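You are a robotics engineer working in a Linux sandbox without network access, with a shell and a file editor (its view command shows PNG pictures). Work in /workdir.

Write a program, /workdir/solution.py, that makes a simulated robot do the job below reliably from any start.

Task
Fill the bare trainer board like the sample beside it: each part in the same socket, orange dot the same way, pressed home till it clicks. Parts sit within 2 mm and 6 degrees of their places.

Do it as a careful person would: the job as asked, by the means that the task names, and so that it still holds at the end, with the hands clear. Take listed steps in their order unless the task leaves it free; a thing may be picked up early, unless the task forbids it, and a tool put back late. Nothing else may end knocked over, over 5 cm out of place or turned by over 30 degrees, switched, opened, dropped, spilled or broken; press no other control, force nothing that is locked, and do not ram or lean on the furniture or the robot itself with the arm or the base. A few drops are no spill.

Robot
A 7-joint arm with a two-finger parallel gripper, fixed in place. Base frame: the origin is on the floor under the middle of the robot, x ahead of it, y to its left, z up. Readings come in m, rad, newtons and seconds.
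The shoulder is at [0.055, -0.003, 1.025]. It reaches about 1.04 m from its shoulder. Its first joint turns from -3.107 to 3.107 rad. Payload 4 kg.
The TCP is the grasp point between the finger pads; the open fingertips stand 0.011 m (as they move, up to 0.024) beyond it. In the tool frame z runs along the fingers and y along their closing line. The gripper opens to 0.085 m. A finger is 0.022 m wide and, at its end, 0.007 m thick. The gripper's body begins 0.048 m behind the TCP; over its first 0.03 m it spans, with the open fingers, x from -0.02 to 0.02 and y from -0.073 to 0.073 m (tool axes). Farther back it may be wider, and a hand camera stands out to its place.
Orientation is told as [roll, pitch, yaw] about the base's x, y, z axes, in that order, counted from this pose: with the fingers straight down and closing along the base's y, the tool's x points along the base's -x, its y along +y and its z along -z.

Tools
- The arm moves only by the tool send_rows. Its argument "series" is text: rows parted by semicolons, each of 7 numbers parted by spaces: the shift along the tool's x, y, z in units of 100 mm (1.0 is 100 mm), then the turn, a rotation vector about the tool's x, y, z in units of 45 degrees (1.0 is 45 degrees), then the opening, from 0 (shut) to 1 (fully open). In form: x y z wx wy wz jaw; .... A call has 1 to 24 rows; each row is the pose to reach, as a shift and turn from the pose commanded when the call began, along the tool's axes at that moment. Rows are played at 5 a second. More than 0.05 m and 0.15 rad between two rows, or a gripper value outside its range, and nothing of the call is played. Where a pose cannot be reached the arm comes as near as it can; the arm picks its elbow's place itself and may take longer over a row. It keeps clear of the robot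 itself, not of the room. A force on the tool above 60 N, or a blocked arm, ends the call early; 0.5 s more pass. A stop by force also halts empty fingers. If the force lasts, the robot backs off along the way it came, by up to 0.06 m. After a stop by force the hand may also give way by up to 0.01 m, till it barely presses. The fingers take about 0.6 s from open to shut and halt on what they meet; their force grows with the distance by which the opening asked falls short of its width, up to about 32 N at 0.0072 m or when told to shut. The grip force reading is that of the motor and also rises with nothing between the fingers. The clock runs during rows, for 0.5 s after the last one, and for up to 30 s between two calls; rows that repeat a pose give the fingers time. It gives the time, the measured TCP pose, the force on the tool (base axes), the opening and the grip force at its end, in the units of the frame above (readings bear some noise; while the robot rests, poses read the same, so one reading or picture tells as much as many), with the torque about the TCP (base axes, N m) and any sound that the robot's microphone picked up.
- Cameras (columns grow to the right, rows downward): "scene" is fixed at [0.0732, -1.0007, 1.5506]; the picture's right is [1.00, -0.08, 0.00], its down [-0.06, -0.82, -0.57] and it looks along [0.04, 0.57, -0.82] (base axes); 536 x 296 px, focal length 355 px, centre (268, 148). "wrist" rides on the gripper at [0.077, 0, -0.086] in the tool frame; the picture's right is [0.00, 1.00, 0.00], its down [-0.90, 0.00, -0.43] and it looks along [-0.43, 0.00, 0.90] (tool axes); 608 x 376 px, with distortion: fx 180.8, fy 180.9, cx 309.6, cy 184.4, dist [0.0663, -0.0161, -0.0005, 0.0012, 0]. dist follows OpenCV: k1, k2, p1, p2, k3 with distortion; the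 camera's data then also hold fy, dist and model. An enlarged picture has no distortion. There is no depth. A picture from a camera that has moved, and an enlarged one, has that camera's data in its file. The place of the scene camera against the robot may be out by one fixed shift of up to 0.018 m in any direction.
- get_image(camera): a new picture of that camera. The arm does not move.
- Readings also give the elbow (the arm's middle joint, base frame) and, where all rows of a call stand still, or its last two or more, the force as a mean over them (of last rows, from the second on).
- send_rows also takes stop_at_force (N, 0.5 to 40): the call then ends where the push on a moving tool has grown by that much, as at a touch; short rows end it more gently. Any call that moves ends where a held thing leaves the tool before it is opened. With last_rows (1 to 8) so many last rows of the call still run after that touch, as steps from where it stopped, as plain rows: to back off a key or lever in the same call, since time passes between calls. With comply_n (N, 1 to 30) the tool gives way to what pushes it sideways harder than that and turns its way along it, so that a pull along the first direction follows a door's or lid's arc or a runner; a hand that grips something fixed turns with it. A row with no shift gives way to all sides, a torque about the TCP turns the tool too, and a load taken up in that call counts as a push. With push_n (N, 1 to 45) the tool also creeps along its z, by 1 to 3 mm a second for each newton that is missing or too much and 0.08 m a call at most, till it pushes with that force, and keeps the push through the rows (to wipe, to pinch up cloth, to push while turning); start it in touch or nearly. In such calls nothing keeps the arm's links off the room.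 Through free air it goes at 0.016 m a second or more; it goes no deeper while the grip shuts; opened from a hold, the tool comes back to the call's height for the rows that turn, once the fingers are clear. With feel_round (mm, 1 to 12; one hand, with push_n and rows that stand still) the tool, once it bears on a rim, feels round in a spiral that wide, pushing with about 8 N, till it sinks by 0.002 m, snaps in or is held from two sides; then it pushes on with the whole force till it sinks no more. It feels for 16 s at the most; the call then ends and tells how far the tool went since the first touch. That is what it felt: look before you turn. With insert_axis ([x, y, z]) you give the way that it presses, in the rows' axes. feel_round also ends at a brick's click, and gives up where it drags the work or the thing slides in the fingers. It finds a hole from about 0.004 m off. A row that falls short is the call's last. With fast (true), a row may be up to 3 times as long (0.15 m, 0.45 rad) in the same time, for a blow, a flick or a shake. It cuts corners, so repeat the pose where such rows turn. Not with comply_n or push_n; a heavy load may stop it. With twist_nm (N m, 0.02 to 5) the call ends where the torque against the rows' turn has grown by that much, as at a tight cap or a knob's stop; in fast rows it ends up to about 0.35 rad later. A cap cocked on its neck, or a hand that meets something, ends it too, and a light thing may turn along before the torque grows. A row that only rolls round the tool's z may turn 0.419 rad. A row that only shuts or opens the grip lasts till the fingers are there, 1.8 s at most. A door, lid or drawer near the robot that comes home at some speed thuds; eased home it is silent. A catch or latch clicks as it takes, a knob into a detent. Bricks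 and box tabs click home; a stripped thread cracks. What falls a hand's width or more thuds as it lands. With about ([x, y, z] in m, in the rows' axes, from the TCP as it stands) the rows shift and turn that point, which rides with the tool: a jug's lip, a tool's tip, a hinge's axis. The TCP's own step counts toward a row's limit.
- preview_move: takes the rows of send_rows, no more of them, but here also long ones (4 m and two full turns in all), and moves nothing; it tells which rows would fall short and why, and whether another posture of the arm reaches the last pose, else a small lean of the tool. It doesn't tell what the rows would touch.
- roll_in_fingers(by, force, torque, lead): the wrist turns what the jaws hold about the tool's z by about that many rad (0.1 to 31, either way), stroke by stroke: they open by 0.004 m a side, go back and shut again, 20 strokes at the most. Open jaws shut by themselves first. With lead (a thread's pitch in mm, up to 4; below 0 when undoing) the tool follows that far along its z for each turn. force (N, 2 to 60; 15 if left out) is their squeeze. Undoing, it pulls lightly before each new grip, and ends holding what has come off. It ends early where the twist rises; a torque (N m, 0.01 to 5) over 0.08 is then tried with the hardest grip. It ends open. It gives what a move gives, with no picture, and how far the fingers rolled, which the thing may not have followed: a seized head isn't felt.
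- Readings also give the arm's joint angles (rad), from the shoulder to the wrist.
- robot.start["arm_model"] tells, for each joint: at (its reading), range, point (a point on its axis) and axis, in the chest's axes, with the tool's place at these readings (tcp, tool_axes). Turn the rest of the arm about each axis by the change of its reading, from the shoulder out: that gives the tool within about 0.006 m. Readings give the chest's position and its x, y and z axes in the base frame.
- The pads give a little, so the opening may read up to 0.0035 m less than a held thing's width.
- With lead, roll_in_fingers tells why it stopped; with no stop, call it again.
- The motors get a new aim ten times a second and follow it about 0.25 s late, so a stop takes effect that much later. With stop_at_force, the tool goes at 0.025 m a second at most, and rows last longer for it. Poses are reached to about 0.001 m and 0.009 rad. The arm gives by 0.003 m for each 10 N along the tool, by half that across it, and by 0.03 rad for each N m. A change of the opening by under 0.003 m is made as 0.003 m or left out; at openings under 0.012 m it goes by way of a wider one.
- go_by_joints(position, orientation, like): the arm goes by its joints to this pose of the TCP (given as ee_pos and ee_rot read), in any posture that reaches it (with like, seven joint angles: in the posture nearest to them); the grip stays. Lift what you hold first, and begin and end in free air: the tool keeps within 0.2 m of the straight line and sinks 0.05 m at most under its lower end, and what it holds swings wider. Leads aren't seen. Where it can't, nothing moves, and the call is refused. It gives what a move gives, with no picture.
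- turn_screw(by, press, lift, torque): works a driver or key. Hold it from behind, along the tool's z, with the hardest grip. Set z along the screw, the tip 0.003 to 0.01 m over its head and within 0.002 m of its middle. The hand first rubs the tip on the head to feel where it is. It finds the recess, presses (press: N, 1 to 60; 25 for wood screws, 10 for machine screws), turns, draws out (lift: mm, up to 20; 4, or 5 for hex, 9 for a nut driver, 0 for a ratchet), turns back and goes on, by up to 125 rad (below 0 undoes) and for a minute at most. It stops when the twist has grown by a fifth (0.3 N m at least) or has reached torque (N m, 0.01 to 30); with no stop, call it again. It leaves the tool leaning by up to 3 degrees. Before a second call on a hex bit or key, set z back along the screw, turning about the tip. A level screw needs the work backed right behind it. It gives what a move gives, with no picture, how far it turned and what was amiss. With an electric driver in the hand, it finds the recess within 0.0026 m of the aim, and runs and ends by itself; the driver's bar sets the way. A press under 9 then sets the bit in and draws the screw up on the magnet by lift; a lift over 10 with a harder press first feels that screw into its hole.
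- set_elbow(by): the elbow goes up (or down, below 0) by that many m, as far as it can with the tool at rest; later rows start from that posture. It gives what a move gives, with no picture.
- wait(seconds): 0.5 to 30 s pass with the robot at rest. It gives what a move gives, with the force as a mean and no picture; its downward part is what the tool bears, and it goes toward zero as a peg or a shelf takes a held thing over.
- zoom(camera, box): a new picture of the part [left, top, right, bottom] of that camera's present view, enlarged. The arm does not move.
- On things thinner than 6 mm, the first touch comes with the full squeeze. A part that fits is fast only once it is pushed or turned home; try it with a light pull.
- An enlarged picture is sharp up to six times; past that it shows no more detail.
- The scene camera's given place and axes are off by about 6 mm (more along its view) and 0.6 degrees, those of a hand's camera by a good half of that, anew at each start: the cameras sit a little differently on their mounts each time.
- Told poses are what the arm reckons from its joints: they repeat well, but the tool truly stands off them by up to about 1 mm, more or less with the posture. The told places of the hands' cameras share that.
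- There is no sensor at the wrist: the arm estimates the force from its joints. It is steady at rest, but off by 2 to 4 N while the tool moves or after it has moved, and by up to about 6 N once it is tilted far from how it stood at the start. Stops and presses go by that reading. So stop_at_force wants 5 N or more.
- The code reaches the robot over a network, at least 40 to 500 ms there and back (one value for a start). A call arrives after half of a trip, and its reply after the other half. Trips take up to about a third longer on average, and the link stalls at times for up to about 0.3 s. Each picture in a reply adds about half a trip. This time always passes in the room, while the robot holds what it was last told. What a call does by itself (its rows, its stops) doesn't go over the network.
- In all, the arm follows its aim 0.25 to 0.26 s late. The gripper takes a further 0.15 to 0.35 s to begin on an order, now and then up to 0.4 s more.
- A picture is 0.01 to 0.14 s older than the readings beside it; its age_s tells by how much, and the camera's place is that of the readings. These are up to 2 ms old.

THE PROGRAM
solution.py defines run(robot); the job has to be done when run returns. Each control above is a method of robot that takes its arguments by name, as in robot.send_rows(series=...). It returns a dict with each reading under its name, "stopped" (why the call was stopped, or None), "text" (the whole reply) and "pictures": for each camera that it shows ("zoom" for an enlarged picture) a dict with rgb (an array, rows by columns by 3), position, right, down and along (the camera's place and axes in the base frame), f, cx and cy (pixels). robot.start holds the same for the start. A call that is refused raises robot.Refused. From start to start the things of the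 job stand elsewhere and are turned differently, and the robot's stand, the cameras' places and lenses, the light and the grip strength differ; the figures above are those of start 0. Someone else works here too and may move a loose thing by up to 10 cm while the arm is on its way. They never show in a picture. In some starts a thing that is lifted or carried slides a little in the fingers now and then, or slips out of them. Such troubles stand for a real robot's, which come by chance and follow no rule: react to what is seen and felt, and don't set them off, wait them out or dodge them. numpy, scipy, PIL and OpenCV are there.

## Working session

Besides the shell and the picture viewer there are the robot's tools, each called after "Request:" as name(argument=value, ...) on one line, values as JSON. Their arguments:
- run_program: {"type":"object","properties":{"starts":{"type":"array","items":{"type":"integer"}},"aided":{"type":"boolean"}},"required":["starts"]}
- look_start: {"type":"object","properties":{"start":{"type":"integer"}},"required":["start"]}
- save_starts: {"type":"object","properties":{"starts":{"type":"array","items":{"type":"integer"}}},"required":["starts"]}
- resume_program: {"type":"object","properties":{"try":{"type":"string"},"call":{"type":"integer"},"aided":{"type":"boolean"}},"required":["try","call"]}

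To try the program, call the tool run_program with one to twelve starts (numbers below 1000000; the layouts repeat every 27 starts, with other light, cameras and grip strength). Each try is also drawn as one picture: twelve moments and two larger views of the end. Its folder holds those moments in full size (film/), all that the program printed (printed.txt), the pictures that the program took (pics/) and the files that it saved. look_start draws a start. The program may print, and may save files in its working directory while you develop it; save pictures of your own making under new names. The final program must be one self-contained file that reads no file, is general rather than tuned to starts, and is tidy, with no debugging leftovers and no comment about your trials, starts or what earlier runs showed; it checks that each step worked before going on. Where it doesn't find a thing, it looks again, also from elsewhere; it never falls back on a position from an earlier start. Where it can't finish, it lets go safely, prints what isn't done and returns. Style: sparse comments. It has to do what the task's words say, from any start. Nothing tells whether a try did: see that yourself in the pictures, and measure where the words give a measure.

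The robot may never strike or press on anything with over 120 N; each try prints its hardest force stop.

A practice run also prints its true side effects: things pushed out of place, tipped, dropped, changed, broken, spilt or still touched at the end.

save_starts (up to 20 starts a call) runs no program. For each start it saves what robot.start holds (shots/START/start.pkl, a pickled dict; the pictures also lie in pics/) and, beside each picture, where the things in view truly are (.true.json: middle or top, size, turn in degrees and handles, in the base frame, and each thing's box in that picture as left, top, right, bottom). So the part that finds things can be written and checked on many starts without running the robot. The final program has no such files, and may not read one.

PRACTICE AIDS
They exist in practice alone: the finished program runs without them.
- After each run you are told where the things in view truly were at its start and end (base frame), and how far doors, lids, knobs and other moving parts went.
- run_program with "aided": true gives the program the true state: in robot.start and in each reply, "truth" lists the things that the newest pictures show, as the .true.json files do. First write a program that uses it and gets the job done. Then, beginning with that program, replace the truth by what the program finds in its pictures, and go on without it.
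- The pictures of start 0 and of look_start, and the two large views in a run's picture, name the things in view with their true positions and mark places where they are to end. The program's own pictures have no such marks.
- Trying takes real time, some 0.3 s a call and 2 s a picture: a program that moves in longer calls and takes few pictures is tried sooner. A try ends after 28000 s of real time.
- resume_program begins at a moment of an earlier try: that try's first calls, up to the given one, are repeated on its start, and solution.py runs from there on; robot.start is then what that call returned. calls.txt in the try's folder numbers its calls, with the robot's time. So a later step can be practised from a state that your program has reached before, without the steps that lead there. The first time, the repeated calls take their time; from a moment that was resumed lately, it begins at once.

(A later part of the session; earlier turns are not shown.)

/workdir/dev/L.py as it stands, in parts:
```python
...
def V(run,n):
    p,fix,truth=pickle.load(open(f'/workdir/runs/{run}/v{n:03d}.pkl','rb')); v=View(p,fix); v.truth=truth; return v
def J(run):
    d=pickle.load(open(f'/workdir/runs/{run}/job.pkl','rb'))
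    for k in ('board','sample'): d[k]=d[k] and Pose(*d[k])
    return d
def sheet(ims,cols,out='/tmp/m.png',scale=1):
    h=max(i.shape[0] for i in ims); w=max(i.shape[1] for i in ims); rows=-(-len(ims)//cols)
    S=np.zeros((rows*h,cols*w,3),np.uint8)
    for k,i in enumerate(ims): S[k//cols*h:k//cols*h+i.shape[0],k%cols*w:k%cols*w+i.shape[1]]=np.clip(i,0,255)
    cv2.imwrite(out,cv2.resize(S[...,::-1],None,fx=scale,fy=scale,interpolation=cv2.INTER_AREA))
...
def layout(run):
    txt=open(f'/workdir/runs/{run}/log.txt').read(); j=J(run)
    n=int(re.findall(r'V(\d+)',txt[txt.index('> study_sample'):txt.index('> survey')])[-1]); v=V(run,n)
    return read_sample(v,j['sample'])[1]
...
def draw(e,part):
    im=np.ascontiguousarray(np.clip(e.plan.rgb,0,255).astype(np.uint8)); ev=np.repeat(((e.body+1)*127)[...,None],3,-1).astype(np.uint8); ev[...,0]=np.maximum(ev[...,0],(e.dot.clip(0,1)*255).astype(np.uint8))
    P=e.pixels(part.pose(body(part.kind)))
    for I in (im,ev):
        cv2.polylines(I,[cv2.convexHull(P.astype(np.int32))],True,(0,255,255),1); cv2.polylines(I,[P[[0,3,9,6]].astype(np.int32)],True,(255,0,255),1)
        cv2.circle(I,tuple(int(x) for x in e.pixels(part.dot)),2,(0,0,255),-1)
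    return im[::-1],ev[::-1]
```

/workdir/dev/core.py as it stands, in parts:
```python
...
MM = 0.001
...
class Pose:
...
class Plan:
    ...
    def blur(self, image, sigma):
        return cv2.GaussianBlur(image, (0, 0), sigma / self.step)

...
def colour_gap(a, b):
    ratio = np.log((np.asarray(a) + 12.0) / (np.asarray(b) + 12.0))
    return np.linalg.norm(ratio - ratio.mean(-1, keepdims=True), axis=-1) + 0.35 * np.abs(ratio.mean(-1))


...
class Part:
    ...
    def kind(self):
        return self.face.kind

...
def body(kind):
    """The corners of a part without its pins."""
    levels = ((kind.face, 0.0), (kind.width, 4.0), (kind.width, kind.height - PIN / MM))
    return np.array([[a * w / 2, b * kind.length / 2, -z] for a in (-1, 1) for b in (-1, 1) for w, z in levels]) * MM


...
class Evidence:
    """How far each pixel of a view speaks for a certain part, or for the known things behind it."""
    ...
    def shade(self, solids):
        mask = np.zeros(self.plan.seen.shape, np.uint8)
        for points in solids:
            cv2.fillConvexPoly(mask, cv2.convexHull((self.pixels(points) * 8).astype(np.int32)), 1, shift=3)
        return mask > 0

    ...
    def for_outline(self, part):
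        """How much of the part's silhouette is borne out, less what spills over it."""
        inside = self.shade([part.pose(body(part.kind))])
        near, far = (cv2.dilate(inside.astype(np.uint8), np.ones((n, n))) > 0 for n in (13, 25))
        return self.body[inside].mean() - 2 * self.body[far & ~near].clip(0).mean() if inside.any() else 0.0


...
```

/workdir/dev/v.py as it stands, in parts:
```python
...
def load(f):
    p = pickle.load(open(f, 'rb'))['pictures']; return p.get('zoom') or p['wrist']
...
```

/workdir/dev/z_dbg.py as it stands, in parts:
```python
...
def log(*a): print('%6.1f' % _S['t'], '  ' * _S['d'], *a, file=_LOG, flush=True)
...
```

```bash
cd /workdir/runs; cat > ../dev/sm.sh <<'EOF'
#!/bin/bash
grep -E "FIT|DROP|< choose_pinch|TROUBLE|pop|left the tool|> press_top|> survey|> find_board|END|SHORT" /workdir/runs/$1/log.txt | sed -e 's/array//; s/ \+/ /g; s/stopped in row \([0-9]*\): the force.*/force stop row \1/; s/sNone //' | cut -c1-${2:-165}
EOF
chmod +x ../dev/sm.sh; for r in 015_start1 015_start6; do echo == $r; ../dev/sm.sh $r; done;  echo == 0; ../dev/sm.sh 015_start0 | head -75; grep ELBOW 015_start0/log.txt | head -4
```

```text
== 015_start1
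 40.2 > survey call 40
 104.0 DROP digit display lean 0.0
 104.0 TROUBLE forced drop
 149.2 FIT digit@P([ 55.5 -428.7 771.9] y-90.3 t8.1) score 0.65 onboard [ 12.8 106.1 -13.8] ('err', ([ 1.1, 0.8, -0.1]), 'true tilt', 0, 'yaw', 91.0)
 187.6 TROUBLE the black chip has moved
 272.3 DROP battery module lean 0.0
 272.3 TROUBLE forced drop
 307.1 FIT batte@P([ 90.6 -558.9 789.1] y-26.0 t90.0) score 0.83 onboard [ 44.3 -21.9 8.4] ('err', ([ 2.2, 0.3, -0.9]), 'true tilt', 90, 'yaw', -55.0)
 307.1 < choose_pinch G(c1.5 q(1, -1) open31.4 heldP([ 5. 0. 19.5] y-179.8 t115.0))
 382.8 FIT batte@P([ 167.1 -533.7 770. ] y-147.7 t4.0) score 0.58 onboard [125.6 1.5 -15.7] ('err', ([-0.5, 0.4, -2. ]), 'true tilt', 0, 'yaw', 32.0)
 625.5 END real 962 s, cpu 64, calls 459 clicks 10
== 015_start6
 38.2 > survey call 32
 124.7 TROUBLE the battery module has moved
 149.9 DROP white chip lean 0.0
 149.9 TROUBLE forced drop
 186.4 FIT white@P([ 143.5 -587.7 771.4] y-22.8 t10.5) score 0.45 onboard [101.6 -52.5 -15.2] ('err', ([0.2, 0. , 1.2]), 'true tilt', 0, 'yaw', 156.0)
 351.7 DROP switch block lean 0.0
 351.7 TROUBLE forced drop
 389.3 FIT switc@P([ 171.5 -470.1 772.7] y-43.9 t0.3) score 0.80 onboard [128.8 65.5 -14.7] ('err', ([ 1.5, -0.1, 0.7]), 'true tilt', 0, 'yaw', 135.0)
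 409.4 DROP purple chip lean 0.0
 409.4 TROUBLE forced drop
 445.0 FIT purpl@P([ 188. -670.5 771.7] y18.6 t5.1) score 0.72 onboard [ 144.7 -134.9 -14.9] ('err', ([ 1.4, -0.4, 1.4]), 'true tilt', 0, 'yaw', -163.0)
 476.9 DROP battery module lean 0.0
 476.9 TROUBLE forced drop
 510.9 FIT batte@P([ 46.3 -633.4 771.3] y-176.3 t90.0) score 0.78 onboard [ -2.1 -97.3 -11.1] ('err', ([ 3.3, -0.5, 0.3]), 'true tilt', 90, 'yaw', -92.0)
 510.9 < choose_pinch G(c3.0 q(0, -1) open28.0 heldP([ 9.5 -0. 18.7] y89.7 t115.0))
 588.6 FIT batte@P([ 214.2 -575.6 772.6] y-54.0 t1.8) score 0.92 onboard [170.9 -40.2 -14.8] ('err', ([2.1, 0.5, 0.6]), 'true tilt', 0, 'yaw', 126.0)
 698.1 DROP digit display lean 0.0
 698.1 TROUBLE forced drop
 760.7 END real 1146 s, cpu 73, calls 556 clicks 10
== 0
 39.1 > survey call 32
 177.3 DROP purple chip lean 0.0
 177.3 TROUBLE forced drop
 211.3 FIT purpl@P([ 145.2 -585.8 769.8] y68.9 t2.9) score 0.71 onboard [104.3 -0.9 -15.2] ('err', ([-0.7, 0. , -0.4]), 'true tilt', 0, 'yaw', -112.0)
 222.2 TROUBLE the white chip has moved
 256.0 DROP digit display lean 45.0
 256.0 TROUBLE forced drop
 293.3 FIT digit@P([ -13.7 -584.2 790.6] y-144.9 t85.8) score 0.61 onboard [-54.6 -3.7 9.5] ('err', ([ 0.4, -1.2, -0.7]), 'true tilt', 90, 'yaw', -179.0)
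 293.3 < choose_pinch G(c2.0 q(0, -1) open23.7 heldP([ 4.4 0. 18.5] y84.3 t119.2))
 393.2 DROP battery module lean 0.0
 393.2 TROUBLE forced drop
 397.6 SHORT [-1.895, 1.372, -1.717, 1.093, -1.679, -1.791, 3.061] out of reach, approached as far as the arm can: row 9 (row 9: joint 7 at its end (1 is at the shou
 400.0 SHORT [-1.868, 1.478, -1.941, 1.107, -1.484, -1.941, 3.06] out of reach, approached as far as the arm can: row 1 (row 1: joint 7 at its end (1 is at the shoul
 418.6 SHORT [-1.951, 1.478, -1.923, 1.07, -1.48, -1.925, 3.061] out of reach, approached as far as the arm can: row 19 (row 19: joint 7 at its end (1 is at the shou
 420.8 SHORT [-1.962, 1.454, -1.868, 1.073, -1.532, -1.888, 3.056] out of reach, approached as far as the arm can: row 1 (row 1: joint 7 at its end (1 is at the shou
 438.7 SHORT [-1.78, 1.389, -1.824, 0.909, -1.564, -1.881, 3.058] out of reach, approached as far as the arm can: row 20 (row 20: joint 7 at its end (1 is at the sho
 440.9 SHORT [-1.773, 1.415, -1.89, 0.916, -1.503, -1.918, 3.061] out of reach, approached as far as the arm can: row 1 (row 1: joint 7 at its end (1 is at the shoul
 458.1 SHORT [-1.688, 1.45, -1.888, 0.906, -1.471, -1.892, 3.065] out of reach, approached as far as the arm can: row 18 (row 18: joint 7 at its end (1 is at the sho
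 460.2 SHORT [-1.707, 1.415, -1.794, 0.922, -1.562, -1.841, 3.056] out of reach, approached as far as the arm can: row 1 (row 1: joint 7 at its end (1 is at the shou
 470.9 FIT batte@P([ 180.2 -566.2 830.6] y135.6 t90.3) score -0.37 onboard [142.9 14.5 49.9] ('err', ([-13.3, -29.7, 63.7]), 'true tilt', 0, 'yaw', 156.0)
 479.2 SHORT [-1.703, 1.379, -1.785, 0.696, -1.499, -1.81, 3.054] out of reach, approached as far as the arm can: row 17 (row 17: joint 7 at its end (1 is at the sho
 481.5 SHORT [-1.709, 1.379, -1.784, 0.707, -1.503, -1.808, 3.058] out of reach, approached as far as the arm can: row 1 (row 1: joint 7 at its end (1 is at the shou
 499.4 SHORT [-1.927, 1.395, -1.946, 0.876, -1.513, -1.922, 3.056] out of reach, approached as far as the arm can: row 18 (row 18: joint 7 at its end (1 is at the sh
 501.6 SHORT [-1.937, 1.388, -1.92, 0.89, -1.543, -1.909, 3.056] out of reach, approached as far as the arm can: row 1 (row 1: joint 7 at its end (1 is at the should
 519.9 SHORT [-1.885, 1.363, -1.873, 0.716, -1.461, -1.883, 3.058] out of reach, approached as far as the arm can: row 18 (row 18: joint 7 at its end (1 is at the sh
 522.3 SHORT [-1.894, 1.346, -1.815, 0.723, -1.52, -1.859, 3.061] out of reach, approached as far as the arm can: row 1 (row 1: joint 7 at its end (1 is at the shoul
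 540.0 SHORT [-2.047, 1.41, -1.991, 0.85, -1.471, -1.937, 3.063] out of reach, approached as far as the arm can: row 18 (row 18: joint 7 at its end (1 is at the shou
 542.4 SHORT [-2.066, 1.377, -1.899, 0.862, -1.566, -1.892, 3.063] out of reach, approached as far as the arm can: row 1 (row 1: joint 7 at its end (1 is at the shou
 560.7 SHORT [-2.136, 1.478, -1.904, 1.272, -1.559, -1.915, 3.058] out of reach, approached as far as the arm can: row 21 (row 21: joint 7 at its end (1 is at the sh
 562.7 SHORT [-2.129, 1.499, -1.941, 1.278, -1.527, -1.946, 3.054] out of reach, approached as far as the arm can: row 1 (row 1: joint 7 at its end (1 is at the shou
 580.3 SHORT [-2.058, 1.473, -1.826, 1.131, -1.564, -1.84, 3.06] out of reach, approached as far as the arm can: row 20 (row 20: joint 7 at its end (1 is at the shou
 582.3 SHORT [-2.056, 1.477, -1.834, 1.136, -1.557, -1.847, 3.056] out of reach, approached as far as the arm can: row 1 (row 1: joint 7 at its end (1 is at the shou
 593.0 FIT batte@P([ 38.8 -553.2 772.4] y179.2 t106.8) score -0.16 onboard [ 2.6 33. -6.9] ('err', ([-153.7, -11.6, 6.8]), 'true tilt', 0, 'yaw', 156.0)
 601.8 SHORT [-1.653, 1.328, -1.66, 0.831, -1.696, -1.789, 3.056] out of reach, approached as far as the arm can: row 20 (row 20: joint 7 at its end (1 is at the sho
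 604.5 SHORT [-1.634, 1.412, -1.89, 0.843, -1.48, -1.904, 3.063] out of reach, approached as far as the arm can: row 1 (row 1: joint 7 at its end (1 is at the should
 623.2 SHORT [-1.279, 1.381, -1.74, 0.454, -1.492, -1.777, 3.056] out of reach, approached as far as the arm can: row 17 (row 17: joint 7 at its end (1 is at the sho
 625.3 SHORT [-1.302, 1.382, -1.74, 0.506, -1.503, -1.775, 3.054] out of reach, approached as far as the arm can: row 1 (row 1: joint 7 at its end (1 is at the shoul
 636.1 FIT batte@P([ 389.9 -570.8 770.1] y-21.3 t91.0) score -0.07 onboard [344.4 14.7 -10.6] ('err', ([188.2, -28.9, 3.2]), 'true tilt', 0, 'yaw', 156.0)
 644.1 SHORT [-1.206, 1.428, -1.784, 0.36, -1.473, -1.74, 3.058] out of reach, approached as far as the arm can: row 16 (row 16: joint 7 at its end (1 is at the shou
 646.6 SHORT [-1.251, 1.433, -1.775, 0.461, -1.503, -1.74, 3.065] out of reach, approached as far as the arm can: row 1 (row 1: joint 7 at its end (1 is at the shoul
 663.7 SHORT [-1.74, 1.386, -1.813, 0.719, -1.478, -1.824, 3.063] out of reach, approached as far as the arm can: row 14 (row 14: joint 7 at its end (1 is at the sho
 666.6 SHORT [-1.754, 1.377, -1.785, 0.742, -1.506, -1.808, 3.058] out of reach, approached as far as the arm can: row 1 (row 1: joint 7 at its end (1 is at the shou
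 685.9 SHORT [-1.747, 1.372, -1.88, 0.473, -1.452, -1.585, 3.067] out of reach, approached as far as the arm can: row 20 (row 20: joint 7 at its end (1 is at the sho
 688.6 SHORT [-1.77, 1.368, -1.841, 0.518, -1.497, -1.567, 3.06] out of reach, approached as far as the arm can: row 1 (row 1: joint 7 at its end (1 is at the should
 707.0 SHORT [-1.707, 1.389, -1.717, 0.262, -1.874, -1.339, 3.07] out of reach, approached as far as the arm can: row 16 (row 16: joint 7 at its end (1 is at the sho
 710.0 SHORT [-1.719, 1.452, -2.147, 0.347, -1.443, -1.41, 3.058] out of reach, approached as far as the arm can: row 1 (row 1: joint 7 at its end (1 is at the shoul
 730.1 SHORT [-1.773, 1.443, -1.803, 0.262, -1.85, -1.381, 3.061] out of reach, approached as far as the arm can: row 16 (row 16: joint 7 at its end (1 is at the sho
 733.0 SHORT [-1.792, 1.518, -2.225, 0.389, -1.433, -1.457, 3.053] out of reach, approached as far as the arm can: row 2 (row 2: joint 7 at its end (1 is at the shou
 751.2 SHORT [-1.655, 1.445, -1.733, 0.302, -1.71, -1.491, 3.06] out of reach, approached as far as the arm can: row 16 (row 16: joint 7 at its end (1 is at the shou
 753.6 SHORT [-1.705, 1.497, -1.974, 0.457, -1.473, -1.539, 3.054] out of reach, approached as far as the arm can: row 2 (row 2: joint 7 at its end (1 is at the shou
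 771.9 SHORT [-1.529, 1.393, -1.759, 0.379, -1.642, -1.559, 3.061] out of reach, approached as far as the arm can: row 18 (row 18: joint 7 at its end (1 is at the sh
 774.3 SHORT [-1.539, 1.433, -1.974, 0.442, -1.435, -1.611, 3.065] out of reach, approached as far as the arm can: row 1 (row 1: joint 7 at its end (1 is at the shou
 791.7 SHORT [-1.346, 1.354, -1.475, 0.283, -1.981, -1.574, 3.068] out of reach, approached as far as the arm can: row 16 (row 16: joint 7 at its end (1 is at the sh
 794.1 SHORT [-1.382, 1.447, -2.021, 0.438, -1.454, -1.674, 3.056] out of reach, approached as far as the arm can: row 2 (row 2: joint 7 at its end (1 is at the shou
 805.3 TROUBLE the battery module was not found
 901.3 SHORT [-1.778, 1.415, -2.026, 1.152, -1.527, -2.049, 3.058] out of reach, approached as far as the arm can: row 6 (row 6: joint 6, 7 at its end (1 is at the s
 907.9 SHORT [-1.775, 1.428, -2.042, 1.152, -1.504, -2.051, 3.061] out of reach, approached as far as the arm can: row 1 (row 1: joint 6, 7 at its end (1 is at the s
 907.9 TROUBLE the arm was stopped: it fell short
 917.7 SHORT [-1.915, 1.552, -1.897, 1.279, -1.494, -1.888, 3.06] out of reach, approached as far as the arm can: row 7 (row 7: joint 7 at its end (1 is at the shoul
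 917.7 TROUBLE the arm was stopped: it fell short
 975.9 SHORT [-1.881, 1.506, -1.791, 1.14, -1.536, -1.768, 3.06] out of reach, approached as far as the arm can: row 3 (row 3: joint 7 at its end (1 is at the should
 977.8 SHORT [-1.881, 1.482, -1.751, 1.134, -1.569, -1.747, 3.061] out of reach, approached as far as the arm can: row 1 (row 1: joint 7 at its end (1 is at the shou
 977.8 DROP oscillator lean 0.0
 977.8 TROUBLE forced drop
 979.6 SHORT [-1.881, 1.48, -1.752, 1.134, -1.569, -1.747, 3.061] out of reach, approached as far as the arm can: row 1 (row 1: joint 7 at its end (1 is at the shoul
 981.6 SHORT [-1.885, 1.48, -1.752, 1.14, -1.571, -1.749, 3.06] out of reach, approached as far as the arm can: row 1 (row 1: joint 7 at its end (1 is at the shoulde
 999.1 SHORT [-1.616, 1.405, -1.805, 0.651, -1.487, -1.843, 3.06] out of reach, approached as far as the arm can: row 18 (row 18: joint 7 at its end (1 is at the sho
1001.1 SHORT [-1.634, 1.386, -1.728, 0.677, -1.567, -1.812, 3.063] out of reach, approached as far as the arm can: row 1 (row 1: joint 7 at its end (1 is at the shou
1011.7 FIT oscil@P([ 203.6 -579.8 766.5] y-96.2 t135.2) score 0.15 onboard [166.3 4.2 -10.8] ('err', ([ 12.1, -67.3, -65. ]), 'true tilt', 2, 'yaw', 15.0)
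1018.3 SHORT [-1.731, 1.358, -1.506, 0.71, -1.754, -1.693, 3.056] out of reach, approached as far as the arm can: row 16 (row 16: joint 7 at its end (1 is at the sho
1020.5 SHORT [-1.735, 1.438, -1.759, 0.737, -1.518, -1.799, 3.06] out of reach, approached as far as the arm can: row 1 (row 1: joint 7 at its end (1 is at the shoul
1038.0 SHORT [-1.73, 1.389, -1.82, 0.836, -1.543, -1.881, 3.06] out of reach, approached as far as the arm can: row 19 (row 19: joint 7 at its end (1 is at the shoul
1040.3 SHORT [-1.74, 1.379, -1.796, 0.848, -1.571, -1.869, 3.063] out of reach, approached as far as the arm can: row 1 (row 1: joint 7 at its end (1 is at the shoul
1058.1 SHORT [-1.642, 1.395, -1.751, 0.801, -1.573, -1.824, 3.06] out of reach, approached as far as the arm can: row 18 (row 18: joint 7 at its end (1 is at the sho
1060.0 SHORT [-1.651, 1.396, -1.751, 0.819, -1.578, -1.822, 3.06] out of reach, approached as far as the arm can: row 1 (row 1: joint 7 at its end (1 is at the shoul
  33.0    ELBOW [-1.773, 0.984, -0.571, 1.127, 0.511, 1.168, 1.22] -> [-1.655, 0.93, -0.288, 1.136, 0.257, 1.112, 1.37] [  90.4 -608.6  829.3] [  90.4 -608.6  829.3]
  94.6    ELBOW [-1.075, 1.22, 0.485, 0.483, -0.454, 1.491, -2.47] -> [-1.121, 1.208, 0.255, 0.48, -0.239, 1.468, -2.524] [ 334.5 -650.5  829.2] [ 334.5 -650.4  828.9]
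 130.4    ELBOW [-1.511, 1.063, -0.613, 0.963, 0.559, 1.257, 1.185] -> [-1.349, 0.993, -0.171, 0.974, 0.157, 1.185, 1.389] [ 244.6 -613.8  829. ] [ 243.4 -613.6  828.6]
 191.4      ELBOW [-1.129, 0.684, 0.658, 1.398, -0.429, 1.204, -1.232] -> [-1.374, 0.628, 0.216, 1.386, -0.143, 1.143, -1.454] [ 100.5 -530.2  923.7] [0. 0. 0.]
```

```bash
cd /workdir/runs; awk '$1>292 && $1<405' 015_start0/log.txt | cut -c1-260; grep ELBOW 015_start0/log.txt | awk '$1>400' | head -5 | cut -c1-200
```

```text
 293.3      V49 1 tool P([ -22.4 -657.5  853.6] y-7.1 t179.7) 
 293.3      FIT digit@P([ -13.7 -584.2  790.6] y-144.9 t85.8) score 0.61 onboard [-54.6  -3.7   9.5] ('err', array([ 0.4, -1.2, -0.7]), 'true tilt', 90, 'yaw', -179.0)
 293.3    < hunt digit@P([ -13.7 -584.2  790.6] y-144.9 t85.8)
 293.3    > choose_pinch digit@P([ -13.7 -584.2  790.6] y-144.9 t85.8) call 201
 293.3    < choose_pinch G(c2.0 q(0, -1) open23.7 sNone heldP([ 4.4  0.  18.5] y84.3 t119.2))
 293.3    > plan_rest digit@P([ -13.7 -584.2  790.6] y-144.9 t85.8) G(c2.0 q(0, -1) open23.7 sNone heldP([ 4.4  0.  18.5] y84.3 t119.2)) call 201
 299.9      V50 2 tool P([ 238.8 -596.   972.3] y106.2 t179.7) 
 299.9    < plan_rest P([ 221.5 -566.2  780.6] y54.6 t120.0)
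 308.9    > close_on digit@P([ -13.7 -584.2  790.6] y-144.9 t85.8) G(c2.0 q(0, -1) open23.7 sNone heldP([ 4.4  0.  18.5] y84.3 t119.2)) 0.0047 call 206
 313.7    > set_down P([ 221.5 -566.2  780.6] y54.6 t120.0) call 209
 324.4      ELBOW [-0.541, 0.977, 0.454, 1.794, -1.829, -0.675, 0.557] -> [-0.723, 0.937, 0.175, 1.787, -1.679, -0.876, 0.504] [ 222.2 -566.6  832.5] [ 222.5 -566.4  832. ]
 324.4      F [4.2, 0.2, 1.7] [ 222.2 -566.6  832.5] 0.0128 24.5
 325.6      F [4.8, 0.6, 2.6] [ 220.9 -566.1  794.3] 0.0128 24.6
 328.4      ** send_rows 215 None stopped in row 10: the force on the tool changed by as much as was asked; the commanded pose now lies on the row's line, as far along as the tool got [3.7, 1.4, 4.2] 0.0128
 328.4      F [3.7, 1.4, 4.2] [ 220.9 -566.4  781.7] 0.0128 24.5
 328.4      letgo joints [-0.71, 1.06, 0.19, 1.75, -1.65, -0.86, 0.4] tool P([ 220.9 -566.4  781.7] y54.5 t119.9)
 330.0      F [3.6, 1.4, 3.5] [ 220.9 -566.4  781.7] 0.0248 0.1
 331.2      F [4.3, 0.8, 1.1] [ 220.2 -566.6  829.1] 0.0248 0.0
 333.8  > locate switc@P([ 309.4 -561.6  772.1] y-94.7 t0.0) call 218
 335.3    ELBOW [-1.553, 0.929, -0.538, 1.241, -2.656, -1.094, 1.927] -> [-1.422, 0.876, -0.258, 1.25, -2.906, -1.04, 2.087] [ 221.  -566.3  828.6] [ 221.  -566.8  829.7]
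 337.9    V51 1 tool P([ 290.3 -518.3  846.6] y113.6 t179.7) 
 337.9  < locate [switc@P([ 309.4 -561.6  772.1] y-95.0 t0.0), arr(66, 3)]
 337.9  > pick switc@P([ 309.4 -561.6  772.1] y-95.0 t0.0) G(c0.0 q1 open22.0 s3 heldP([ 0.  0. 15.] y90.0 t180.0)) call 221
 340.4    ELBOW [-1.522, 0.929, -0.754, 1.306, -2.499, -1.157, 2.697] -> [-1.281, 0.812, -0.241, 1.318, -2.941, -1.038, 2.993] [ 290.1 -518.4  847. ] [0. 0. 0.]
 346.4    ELBOW [-1.377, 0.977, -0.508, 1.117, -2.684, -1.15, 0.792] -> [-1.234, 0.925, -0.173, 1.126, -2.986, -1.1, 0.974] [ 309.8 -561.2  829. ] [ 309.6 -561.3  828.7]
 347.4    V52 1 tool P([ 309.5 -560.9  809.5] y-4.8 t179.6) 
 347.4    > close_on switc@P([ 309.7 -561.4  772.1] y-95.2 t0.0) G(c0.0 q1 open22.0 s3 heldP([ 0.  0. 15.] y90.0 t180.0)) 0 call 226
 352.4    V53 1 tool P([ 309.8 -562.2  786.7] y-5.3 t179.9) switch blo in tool [-0.1  0.3 19.7] yaw -90 tilt 0
 353.8  > insert 3 call 231
 357.4    V54 1 tool P([  68.3 -525.8  827.4] y89.9 t179.8) switch blo in tool [ 1.2 -0.8 20.4] yaw -90 tilt 0
 357.4    > track_board V54 P([  41.  -585.3  780.8] y0.1 t0.0) 3 0.003 [0] call 233
 357.4    < track_board True
 359.4    > enter 3 call 234
 360.4      V55 1 tool P([  67.9 -548.6  813.5] y90.4 t179.7) switch blo in tool [ 1.3 -0.1 19.5] yaw -90 tilt 1
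 363.2      F [-0.3, 2.1, 4.1] [  67.9 -548.8  806.2] 0.0121 32.1
 363.2    > press 28 call 238
 365.0      F [-0.8, 5.5, 14.5] [  68.  -548.8  806.1] 0.0121 31.9
 366.4      ** send_rows 240 snap None [-1.5, 7.5, 17.9] 0.0121
 366.4      F [-1.5, 7.5, 17.9] [  68.  -548.3  804.9] 0.0121 31.8
 367.6      F [-0.9, 2.8, 5.6] [  68.  -548.3  804.9] 0.0121 31.8
 367.6    letgo joints [-2.01, 1.02, -0.9, 1.42, -2.3, -1.11, 2.53] tool P([  68.  -548.3  804.9] y89.9 t179.9)
 371.1    > is_seated 3 call 243
 371.1      V56 1 tool P([  68.2 -548.2  837.3] y90.0 t179.9) 
 371.1    < is_seated True
 371.1  > locate batte@P([ 258.2 -515.1  772.1] y-26.0 t0.0) call 244
 373.4    ELBOW [-2.018, 0.976, -0.932, 1.398, -2.335, -1.173, 2.555] -> [-1.731, 0.794, -0.312, 1.41, -2.873, -0.979, 2.927] [  67.9 -548.5  837.2] [0. 0. 0.]
 375.5    V57 1 tool P([ 241.8 -470.2  846.4] y111.1 t179.8) 
 375.5  < locate [batte@P([ 258.1 -514.4  772.1] y-26.2 t0.0), arr(8, 3)]
 375.5  > pick batte@P([ 258.1 -514.4  772.1] y-26.2 t0.0) G(c0.0 q1 open28.0 s6 heldP([ 0.   0.  14.8] y90.0 t180.0)) call 247
 378.1    ELBOW [-1.648, 0.817, -0.778, 1.573, -2.492, -1.025, 2.618] -> [-1.337, 0.682, -0.218, 1.585, -2.96, -0.892, 2.991] [ 241.2 -470.7  846.4] [0. 0. 0.]
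 381.5    V58 1 tool P([ 258.2 -514.   808.6] y63.8 t179.6) 
 381.5    > close_on batte@P([ 257.5 -514.3  772.1] y-26.0 t0.0) G(c0.0 q1 open28.0 s6 heldP([ 0.   0.  14.8] y90.0 t180.0)) 0 call 251
 386.5    V59 1 tool P([ 257.9 -514.2  787. ] y63.8 t179.8) battery mo in tool [-0.2  0.1 20. ] yaw -89 tilt 0
 387.8  > insert 6 call 256
 393.2    DROP battery module lean 0.0
 393.2  ! insert Trouble('forced drop')
 393.2  TROUBLE forced drop
 393.2  > retrieve batte@P([ 130.3 -566.2  811.7] y-13.8 t0.3) call 259
 393.2    > hunt batte@P([ 130.3 -566.2  811.7] y-13.8 t0.3) call 259
 394.6      ELBOW [-1.723, 0.885, -0.548, 1.314, -2.656, -1.073, 2.436] -> [-1.588, 0.833, -0.276, 1.319, -2.896, -1.023, 2.601] [ 131.2 -565.7  837.2] [ 131.2 -565.5  837. ]
 397.6      SHORT [-1.895, 1.372, -1.717, 1.093, -1.679, -1.791, 3.061] out of reach, approached as far as the arm can: row 9 (row 9: joint 7 at its end (1 is at the shoulder); short by 0.004 m and 0.07 rad)
 397.6      V60 2 tool P([ 135.1 -600.3  880.2] y130.9 t179.8) 
 399.0      ELBOW [-1.895, 1.372, -1.717, 1.093, -1.679, -1.791, 3.061] -> [-1.894, 1.37, -1.717, 1.091, -1.681, -1.791, 3.06] [ 135.1 -600.3  880.2] [0. 0. 0.]
 400.0      SHORT [-1.868, 1.478, -1.941, 1.107, -1.484, -1.941, 3.06] out of reach, approached as far as the arm can: row 1 (row 1: joint 7 at its end (1 is at the shoulder); short by 0.01 m and 0.087 rad)
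 400.0      V61 2 tool P([ 134.4 -597.8  880. ] y131.7 t179.9) 
 401.6      ELBOW [-1.868, 1.478, -1.941, 1.107, -1.484, -1.941, 3.06] -> [-1.883, 1.435, -1.852, 1.103, -1.564, -1.881, 3.06] [ 133.9 -598.1  880.7] [0. 0. 0.]
 401.6      ELBOW [-1.868, 1.478, -1.941, 1.107, -1.484, -1.941, 3.06] -> [-1.883, 1.435, -1.852, 1.103, -1.564, -1.881, 3.06] [ 133.9 -598.1  880.7] [0. 0. 0.]
 409.6      ELBOW [-2.096, 1.101, -1.55, 1.48, -2.039, -1.593, 0.74] -> [-1.663, 0.59, -0.353, 1.491, -2.92, -1.101, 1.388] [ 122.  -496.6  924.3] [0. 0. 0.]
 413.5      ELBOW [-1.644, 0.967, -0.572, 0.817, -2.683, -1.456, 1.361] -> [-1.524, 0.915, -0.199, 0.829, -2.988, -1.41, 1.501] [ 138.1 -635.3  923.6] [0. 0. 0.]
 419.9      ELBOW [-1.951, 1.478, -1.923, 1.07, -1.48, -1.925, 3.061] -> [-1.965, 1.433, -1.829, 1.066, -1.567, -1.864, 3.061] [  77.2 -609.9  876.2] [0. 0. 0.]
 421.9      ELBOW [-1.962, 1.454, -1.868, 1.073, -1.532, -1.888, 3.056] -> [-1.969, 1.435, -1.831, 1.079, -1.567, -1.866, 3.054] [  77.4 -608.   875.3] [0. 0. 0.]
```

```bash
cd /workdir/runs; ../dev/sm.sh 015_start3 150 | grep -v SHORT | head -36; grep -c SHORT 015_start3/log.txt; grep -m3 SHORT 015_start3/log.txt | cut -c1-200; for r in 015_start1 015_start6; do grep -c ELBOW $r/log.txt; done; grep ELBOW 015_start6/log.txt | cut -c1-130 | head -30
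```

```text
 44.1 > survey call 32
 109.6 DROP battery module lean 0.0
 109.6 TROUBLE forced drop
 150.5 FIT batte@P([ 57.2 -578.7 773.4] y52.9 t2.5) score 0.80 onboard [ 16.5 -93.3 -13.8] ('err', ([-0.5, 0.3, 1.4]), 'true tilt', 0, 'yaw', -126.0)
 179.5 DROP digit display lean 45.0
 179.5 TROUBLE forced drop
 224.2 FIT digit@P([ 34.4 -558.6 767. ] y-76.1 t90.9) score 0.63 onboard [ -5.5 -78.1 -15.2] ('err', ([0.6, 0.6, 0.1]), 'true tilt', 180, 'yaw', -75.0
 224.2 < choose_pinch G(c10.9 q(1, 1) open29.0 heldP([12.9 -0. 26. ] y-0.0 t114.1))
 256.1 ** send_rows 146 None stopped in row 22: the held thing left the tool; the commanded pose is now the measured one [-1.1, -0.7, 1.0] 0.0
 256.1 TROUBLE the arm was stopped: the part slipped out
 335.1 FIT digit@P([ 126.5 -704.5 760.8] y65.0 t179.4) score 0.82 onboard [ 86.2 -218.8 -16.4] ('err', ([ 0.5, 0.5, -1.2]), 'true tilt', 180, 'yaw', 6
 335.1 < choose_pinch G(c8.0 q(0, -1) open22.8 heldP([ 3.8 0. 29.2] y-90.0 t24.4))
 350.1 TROUBLE the arm was stopped: it fell short
 398.7 FIT digit@P([ 101.2 -790.1 774.1] y-89.9 t33.7) score 0.46 onboard [ 62.2 -301.8 -12.2] ('err', ([-23.9, -82.4, 3. ]), 'true tilt', 180, 'yaw',
 398.7 < choose_pinch G(c3.1 q(1, -1) open32.3 heldP([ 3.6 0.9 17.5] y-176.9 t131.9))
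 421.7 TROUBLE the fingers did not close on the digit display
 468.1 FIT digit@P([ 68.8 -798. 783.6] y-56.2 t136.6) score -0.09 onboard [ 28.6 -309.1 5. ] ('err', ([-57.6, -89.6, 20.3]), 'true tilt', 180, 'yaw', 
 493.5 FIT digit@P([ 61.4 -801.5 781.8] y-177.8 t131.6) score -0.30 onboard [ 25.3 -315.6 2.8] ('err', ([-60.9, -96. , 18.1]), 'true tilt', 180, 'yaw'
 517.5 FIT digit@P([ 102. -791.2 766. ] y84.1 t137.2) score 0.44 onboard [ 62. -302.2 -12.5] ('err', ([-24.1, -82.8, 2.7]), 'true tilt', 180, 'yaw', 6
 517.5 < choose_pinch G(c8.0 q(1, 1) open31.2 heldP([ 2.3 -0.5 25.2] y1.9 t28.0))
 540.7 TROUBLE the fingers did not close on the digit display
 587.4 FIT digit@P([ 64.5 -797.1 788.2] y143.3 t34.6) score -0.17 onboard [ 26. -314.2 1.8] ('err', ([-60.3, -94.7, 17.1]), 'true tilt', 180, 'yaw', 6
 612.4 FIT digit@P([ 62. -826.5 778.8] y23.6 t120.9) score -0.33 onboard [ 25.6 -338.2 -0.8] ('err', ([ -60.8, -118.7, 14.4]), 'true tilt', 180, 'yaw'
 636.0 FIT digit@P([ 100.2 -792. 766.3] y-90.3 t133.2) score 0.42 onboard [ 60. -302.7 -12.5] ('err', ([-26.2, -83.3, 2.8]), 'true tilt', 180, 'yaw', 
 636.0 < choose_pinch G(c10.7 q(1, -1) open31.2 heldP([ 2.6 -0.4 25. ] y-178.1 t32.0))
 659.8 TROUBLE the fingers did not close on the digit display
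 704.4 FIT digit@P([ 63.7 -804.5 778.8] y145.8 t143.2) score -0.19 onboard [ 22.7 -316.3 0.6] ('err', ([-63.6, -96.7, 15.8]), 'true tilt', 180, 'yaw',
 729.4 FIT digit@P([ 60.4 -828.5 778.3] y-156.0 t127.8) score -0.33 onboard [ 23.7 -340.4 -0.9] ('err', ([ -62.7, -120.8, 14.4]), 'true tilt', 180, 'y
 756.1 FIT digit@P([ 96.2 -792.8 766.8] y88.0 t131.1) score 0.40 onboard [ 55.9 -303.4 -12.1] ('err', ([-30.3, -84. , 3.1]), 'true tilt', 180, 'yaw', 
 756.1 < choose_pinch G(c10.9 q(1, 1) open31.8 heldP([ 2.7 -0.6 24.9] y2.6 t34.1))
 779.9 TROUBLE the fingers did not close on the digit display
 879.7 TROUBLE the arm was stopped: it fell short
 890.2 TROUBLE the oscillator is no longer where it was
 927.8 DROP switch block lean 0.0
 927.8 TROUBLE forced drop
1160.4 FIT switc@P([ 253. -725.2 767. ] y84.9 t88.4) score 0.11 onboard [ 212.4 -244.1 -15.3] ('err', ([ 325.6, -254.2, 760.9]), 'true tilt', 90, 'yaw
358
 281.5      SHORT [-0.871, 1.393, 2.035, 1.365, 1.662, -2.049, -3.054] out of reach, approached as far as the arm can: row 21 (row 21: joint 6, 7 at its end (1 is at the shoulder); short by 0.001 m an
 285.9      SHORT [-0.873, 1.391, 2.032, 1.363, 1.662, -2.049, -3.054] out of reach, approached as far as the arm can: row 1 (row 1: joint 6, 7 at its end (1 is at the shoulder); short by 0.02 m and 0
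 308.5      SHORT [-1.002, 1.314, 1.848, 0.927, 1.62, -1.937, -3.058] out of reach, approached as far as the arm can: row 18 (row 18: joint 7 at its end (1 is at the shoulder); short by 0.0 m and 0.05
13
26
  32.2    ELBOW [-1.841, 0.899, -0.635, 1.358, 0.56, 1.066, 1.126] -> [-1.616, 0.813, -0.188, 1.367, 0.164, 0.981, 1.403] [  92.8 
  88.9    ELBOW [-0.97, 0.658, 0.635, 1.827, -0.517, 0.827, -1.145] -> [-1.258, 0.595, 0.195, 1.815, -0.162, 0.744, -1.468] [ 140.
 123.7    ELBOW [-1.838, 1.091, -0.843, 1.044, 0.757, 1.292, 2.484] -> [-1.602, 0.953, -0.206, 1.058, 0.182, 1.148, 2.789] [  97.7
 137.2    ELBOW [-0.984, 1.045, 0.77, 1.035, -0.674, 1.288, -1.11] -> [-1.119, 0.979, 0.41, 1.03, -0.36, 1.196, -1.271] [ 235.2 -6
 164.6      ELBOW [-1.201, 0.567, 0.499, 1.545, -0.288, 1.107, -1.323] -> [-1.358, 0.541, 0.246, 1.538, -0.14, 1.082, -1.45] [  88
 176.6      ELBOW [-1.684, 0.721, -0.461, 1.545, 0.372, 0.965, 1.272] -> [-1.634, 0.703, -0.374, 1.545, 0.3, 0.951, 1.33] [ 141.8 
 184.7      ELBOW [-1.126, 0.693, 0.475, 1.576, -0.37, 0.96, -1.264] -> [-1.23, 0.67, 0.3, 1.569, -0.237, 0.932, -1.374] [ 141.2 -
 198.9    ELBOW [-1.649, 0.883, -0.6, 1.374, 0.522, 1.049, 1.58] -> [-1.393, 0.796, -0.105, 1.388, 0.086, 0.967, 1.892] [ 192.6 -5
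 229.0    ELBOW [-1.44, 0.777, 0.471, 1.457, -0.393, 0.997, 0.445] -> [-1.499, 0.763, 0.365, 1.454, -0.305, 0.977, 0.379] [ -12.4 
 240.8    ELBOW [-0.684, 1.014, 0.908, 1.223, -0.78, 1.257, -2.409] -> [-0.934, 0.888, 0.321, 1.213, -0.283, 1.086, -2.709] [ 336.
 305.0    ELBOW [-1.4, 1.091, -0.55, 0.86, 0.503, 1.295, 0.78] -> [-1.319, 1.049, -0.298, 0.869, 0.272, 1.251, 0.885] [ 292.4 -615
 338.1    ELBOW [-0.78, 0.712, 0.534, 1.669, -0.447, 0.885, -1.843] -> [-0.841, 0.695, 0.433, 1.667, -0.365, 0.86, -1.911] [ 277.3
 357.1      ELBOW [-1.752, 0.752, -0.506, 1.234, 0.36, 1.239, 1.319] -> [-1.702, 0.731, -0.4, 1.237, 0.283, 1.222, 1.37] [ 102.8 -
 377.2      ELBOW [-1.613, 0.819, -0.504, 1.361, 0.415, 1.068, 1.272] -> [-1.44, 0.764, -0.173, 1.37, 0.143, 1.019, 1.47] [ 185.2 
 387.7      ELBOW [-0.869, 0.565, 0.691, 1.916, -0.482, 0.833, -1.101] -> [-1.22, 0.494, 0.18, 1.902, -0.127, 0.754, -1.447] [ 153
 416.5      ELBOW [-1.693, 0.74, -0.464, 1.239, 0.328, 1.236, 1.344] -> [-1.641, 0.723, -0.356, 1.241, 0.25, 1.22, 1.396] [ 124.8 
 443.2      ELBOW [-1.044, 0.946, 0.756, 1.168, -0.627, 1.255, -1.18] -> [-1.185, 0.881, 0.424, 1.161, -0.354, 1.173, -1.342] [ 17
 463.4    ELBOW [-1.859, 0.997, -0.518, 1.072, 0.466, 1.18, 2.71] -> [-1.74, 0.948, -0.23, 1.08, 0.206, 1.133, 2.855] [  18.7 -620
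 489.9      ELBOW [-1.185, 0.742, 0.902, 1.41, -0.585, 1.272, -1.114] -> [-1.497, 0.623, 0.3, 1.398, -0.19, 1.15, -1.419] [   6.8 
 509.2      ELBOW [-1.293, 0.826, 0.59, 1.347, -0.475, 1.11, -1.234] -> [-1.48, 0.778, 0.23, 1.337, -0.187, 1.047, -1.438] [  42.5
 538.9      ELBOW [-0.463, 1.145, 0.663, 1.414, 0.559, 0.937, -2.093] -> [-0.757, 1.056, 0.101, 1.398, 1.051, 1.206, -2.388] [ 229
 549.7      ELBOW [-1.501, 0.911, -0.454, 1.232, 0.401, 1.08, -1.52] -> [-1.316, 0.862, -0.07, 1.243, 0.059, 1.037, -1.293] [ 230.
 557.8      ELBOW [-1.477, 1.059, -0.644, 0.621, 0.55, 1.564, 1.377] -> [-1.384, 1.011, -0.258, 0.627, 0.218, 1.522, 1.492] [ 231.
 568.1      ELBOW [-1.021, 0.648, 0.503, 1.405, -0.318, 1.175, -1.316] -> [-1.133, 0.623, 0.307, 1.4, -0.194, 1.15, -1.414] [ 195.
 587.0      ELBOW [-0.991, 0.74, 0.545, 1.508, -0.424, 1.014, -1.232] -> [-1.065, 0.717, 0.414, 1.506, -0.321, 0.988, -1.312] [ 19
 705.7    ELBOW [-1.117, 0.937, 0.667, 1.241, -0.578, 1.155, -1.758] -> [-1.234, 0.888, 0.412, 1.236, -0.36, 1.091, -1.894] [ 141.
```

```bash
cd /workdir/dev; cat > t10.py <<'EOF'
from L import *
import glob,sys
ims=[]
for r in sys.argv[1:]:
    L=layout(r); j=J(r); faces={p.kind.name:p.face for p in L}; last=None
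    for fn in sorted(glob.glob(f'../runs/{r}/fit*.pkl'))[:7]:
        f=pickle.load(open(fn,'rb')); face=faces[f['kind']]; board=Pose(*f['board'])
        others=[Part(L[i].face,board@L[i].pose) for i in range(10) if i not in f['empty']]+[Part(faces[n],Pose(p,R)) for n,p,R in f['parts']]
        part=Part(face,Pose(*f['pose']))
        ev=[Evidence(V(r,n),f['centre'],0.1,face,board,others,f['fixtures']) for n in f['views']]
        sc=np.mean([e.for_outline(part) for e in ev])
        if sc<0.17: continue
        g=[colour_gap(e.plan.blur(e.plan.rgb,0.5*MM)[e.shade([part.pose(body(part.kind))])],face.colour) for e in ev]
        g=np.concatenate(g); t=f['truth']
        print(r,f['views'][0],f['kind'],'%.2f'%sc,'gap q25/50/75',np.percentile(g,[25,50,75]),'true' if t and np.linalg.norm(part.centre-t['centre'])<0.01 else 'FALSE', t and t['tilt'])
        if t['tilt']>20:
            d=[draw(e,part) for e in ev]; ims+=[x[0][40:-40,40:-40] for x in d]+[d[0][1][40:-40,40:-40]]
sheet(ims,10)
EOF
python3 t10.py 015_start0 015_start1 015_start3 015_start6
```

```text
015_start0 33 purple chip 0.71 gap q25/50/75 [0.08 0.18 0.49] true 0
015_start0 46 digit display 0.61 gap q25/50/75 [0.13 0.22 0.32] true 90
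015_start0 181 oscillator 0.37 gap q25/50/75 [0.25 0.3  0.39] FALSE 2
015_start1 22 digit display 0.65 gap q25/50/75 [0.1  0.14 0.41] true 0
015_start1 53 battery module 0.83 gap q25/50/75 [0.2  0.35 0.57] true 90
015_start1 62 battery module 0.58 gap q25/50/75 [0.17 0.39 0.52] true 0
015_start3 20 battery module 0.80 gap q25/50/75 [0.17 0.26 0.47] true 0
015_start3 31 digit display 0.63 gap q25/50/75 [0.2  0.25 0.38] true 180
015_start3 44 digit display 0.82 gap q25/50/75 [0.21 0.24 0.27] true 180
015_start3 53 digit display 0.46 gap q25/50/75 [0.72 1.66 1.93] FALSE 180
015_start3 70 digit display 0.44 gap q25/50/75 [0.76 1.68 1.95] FALSE 180
015_start6 29 white chip 0.45 gap q25/50/75 [0.06 0.13 0.53] true 0
015_start6 65 switch block 0.80 gap q25/50/75 [0.26 0.45 0.67] true 0
015_start6 76 purple chip 0.72 gap q25/50/75 [0.12 0.2  0.52] true 0
015_start6 88 battery module 0.78 gap q25/50/75 [0.39 0.59 0.7 ] true 90
015_start6 97 battery module 0.92 gap q25/50/75 [0.23 0.41 0.58] true 0
```

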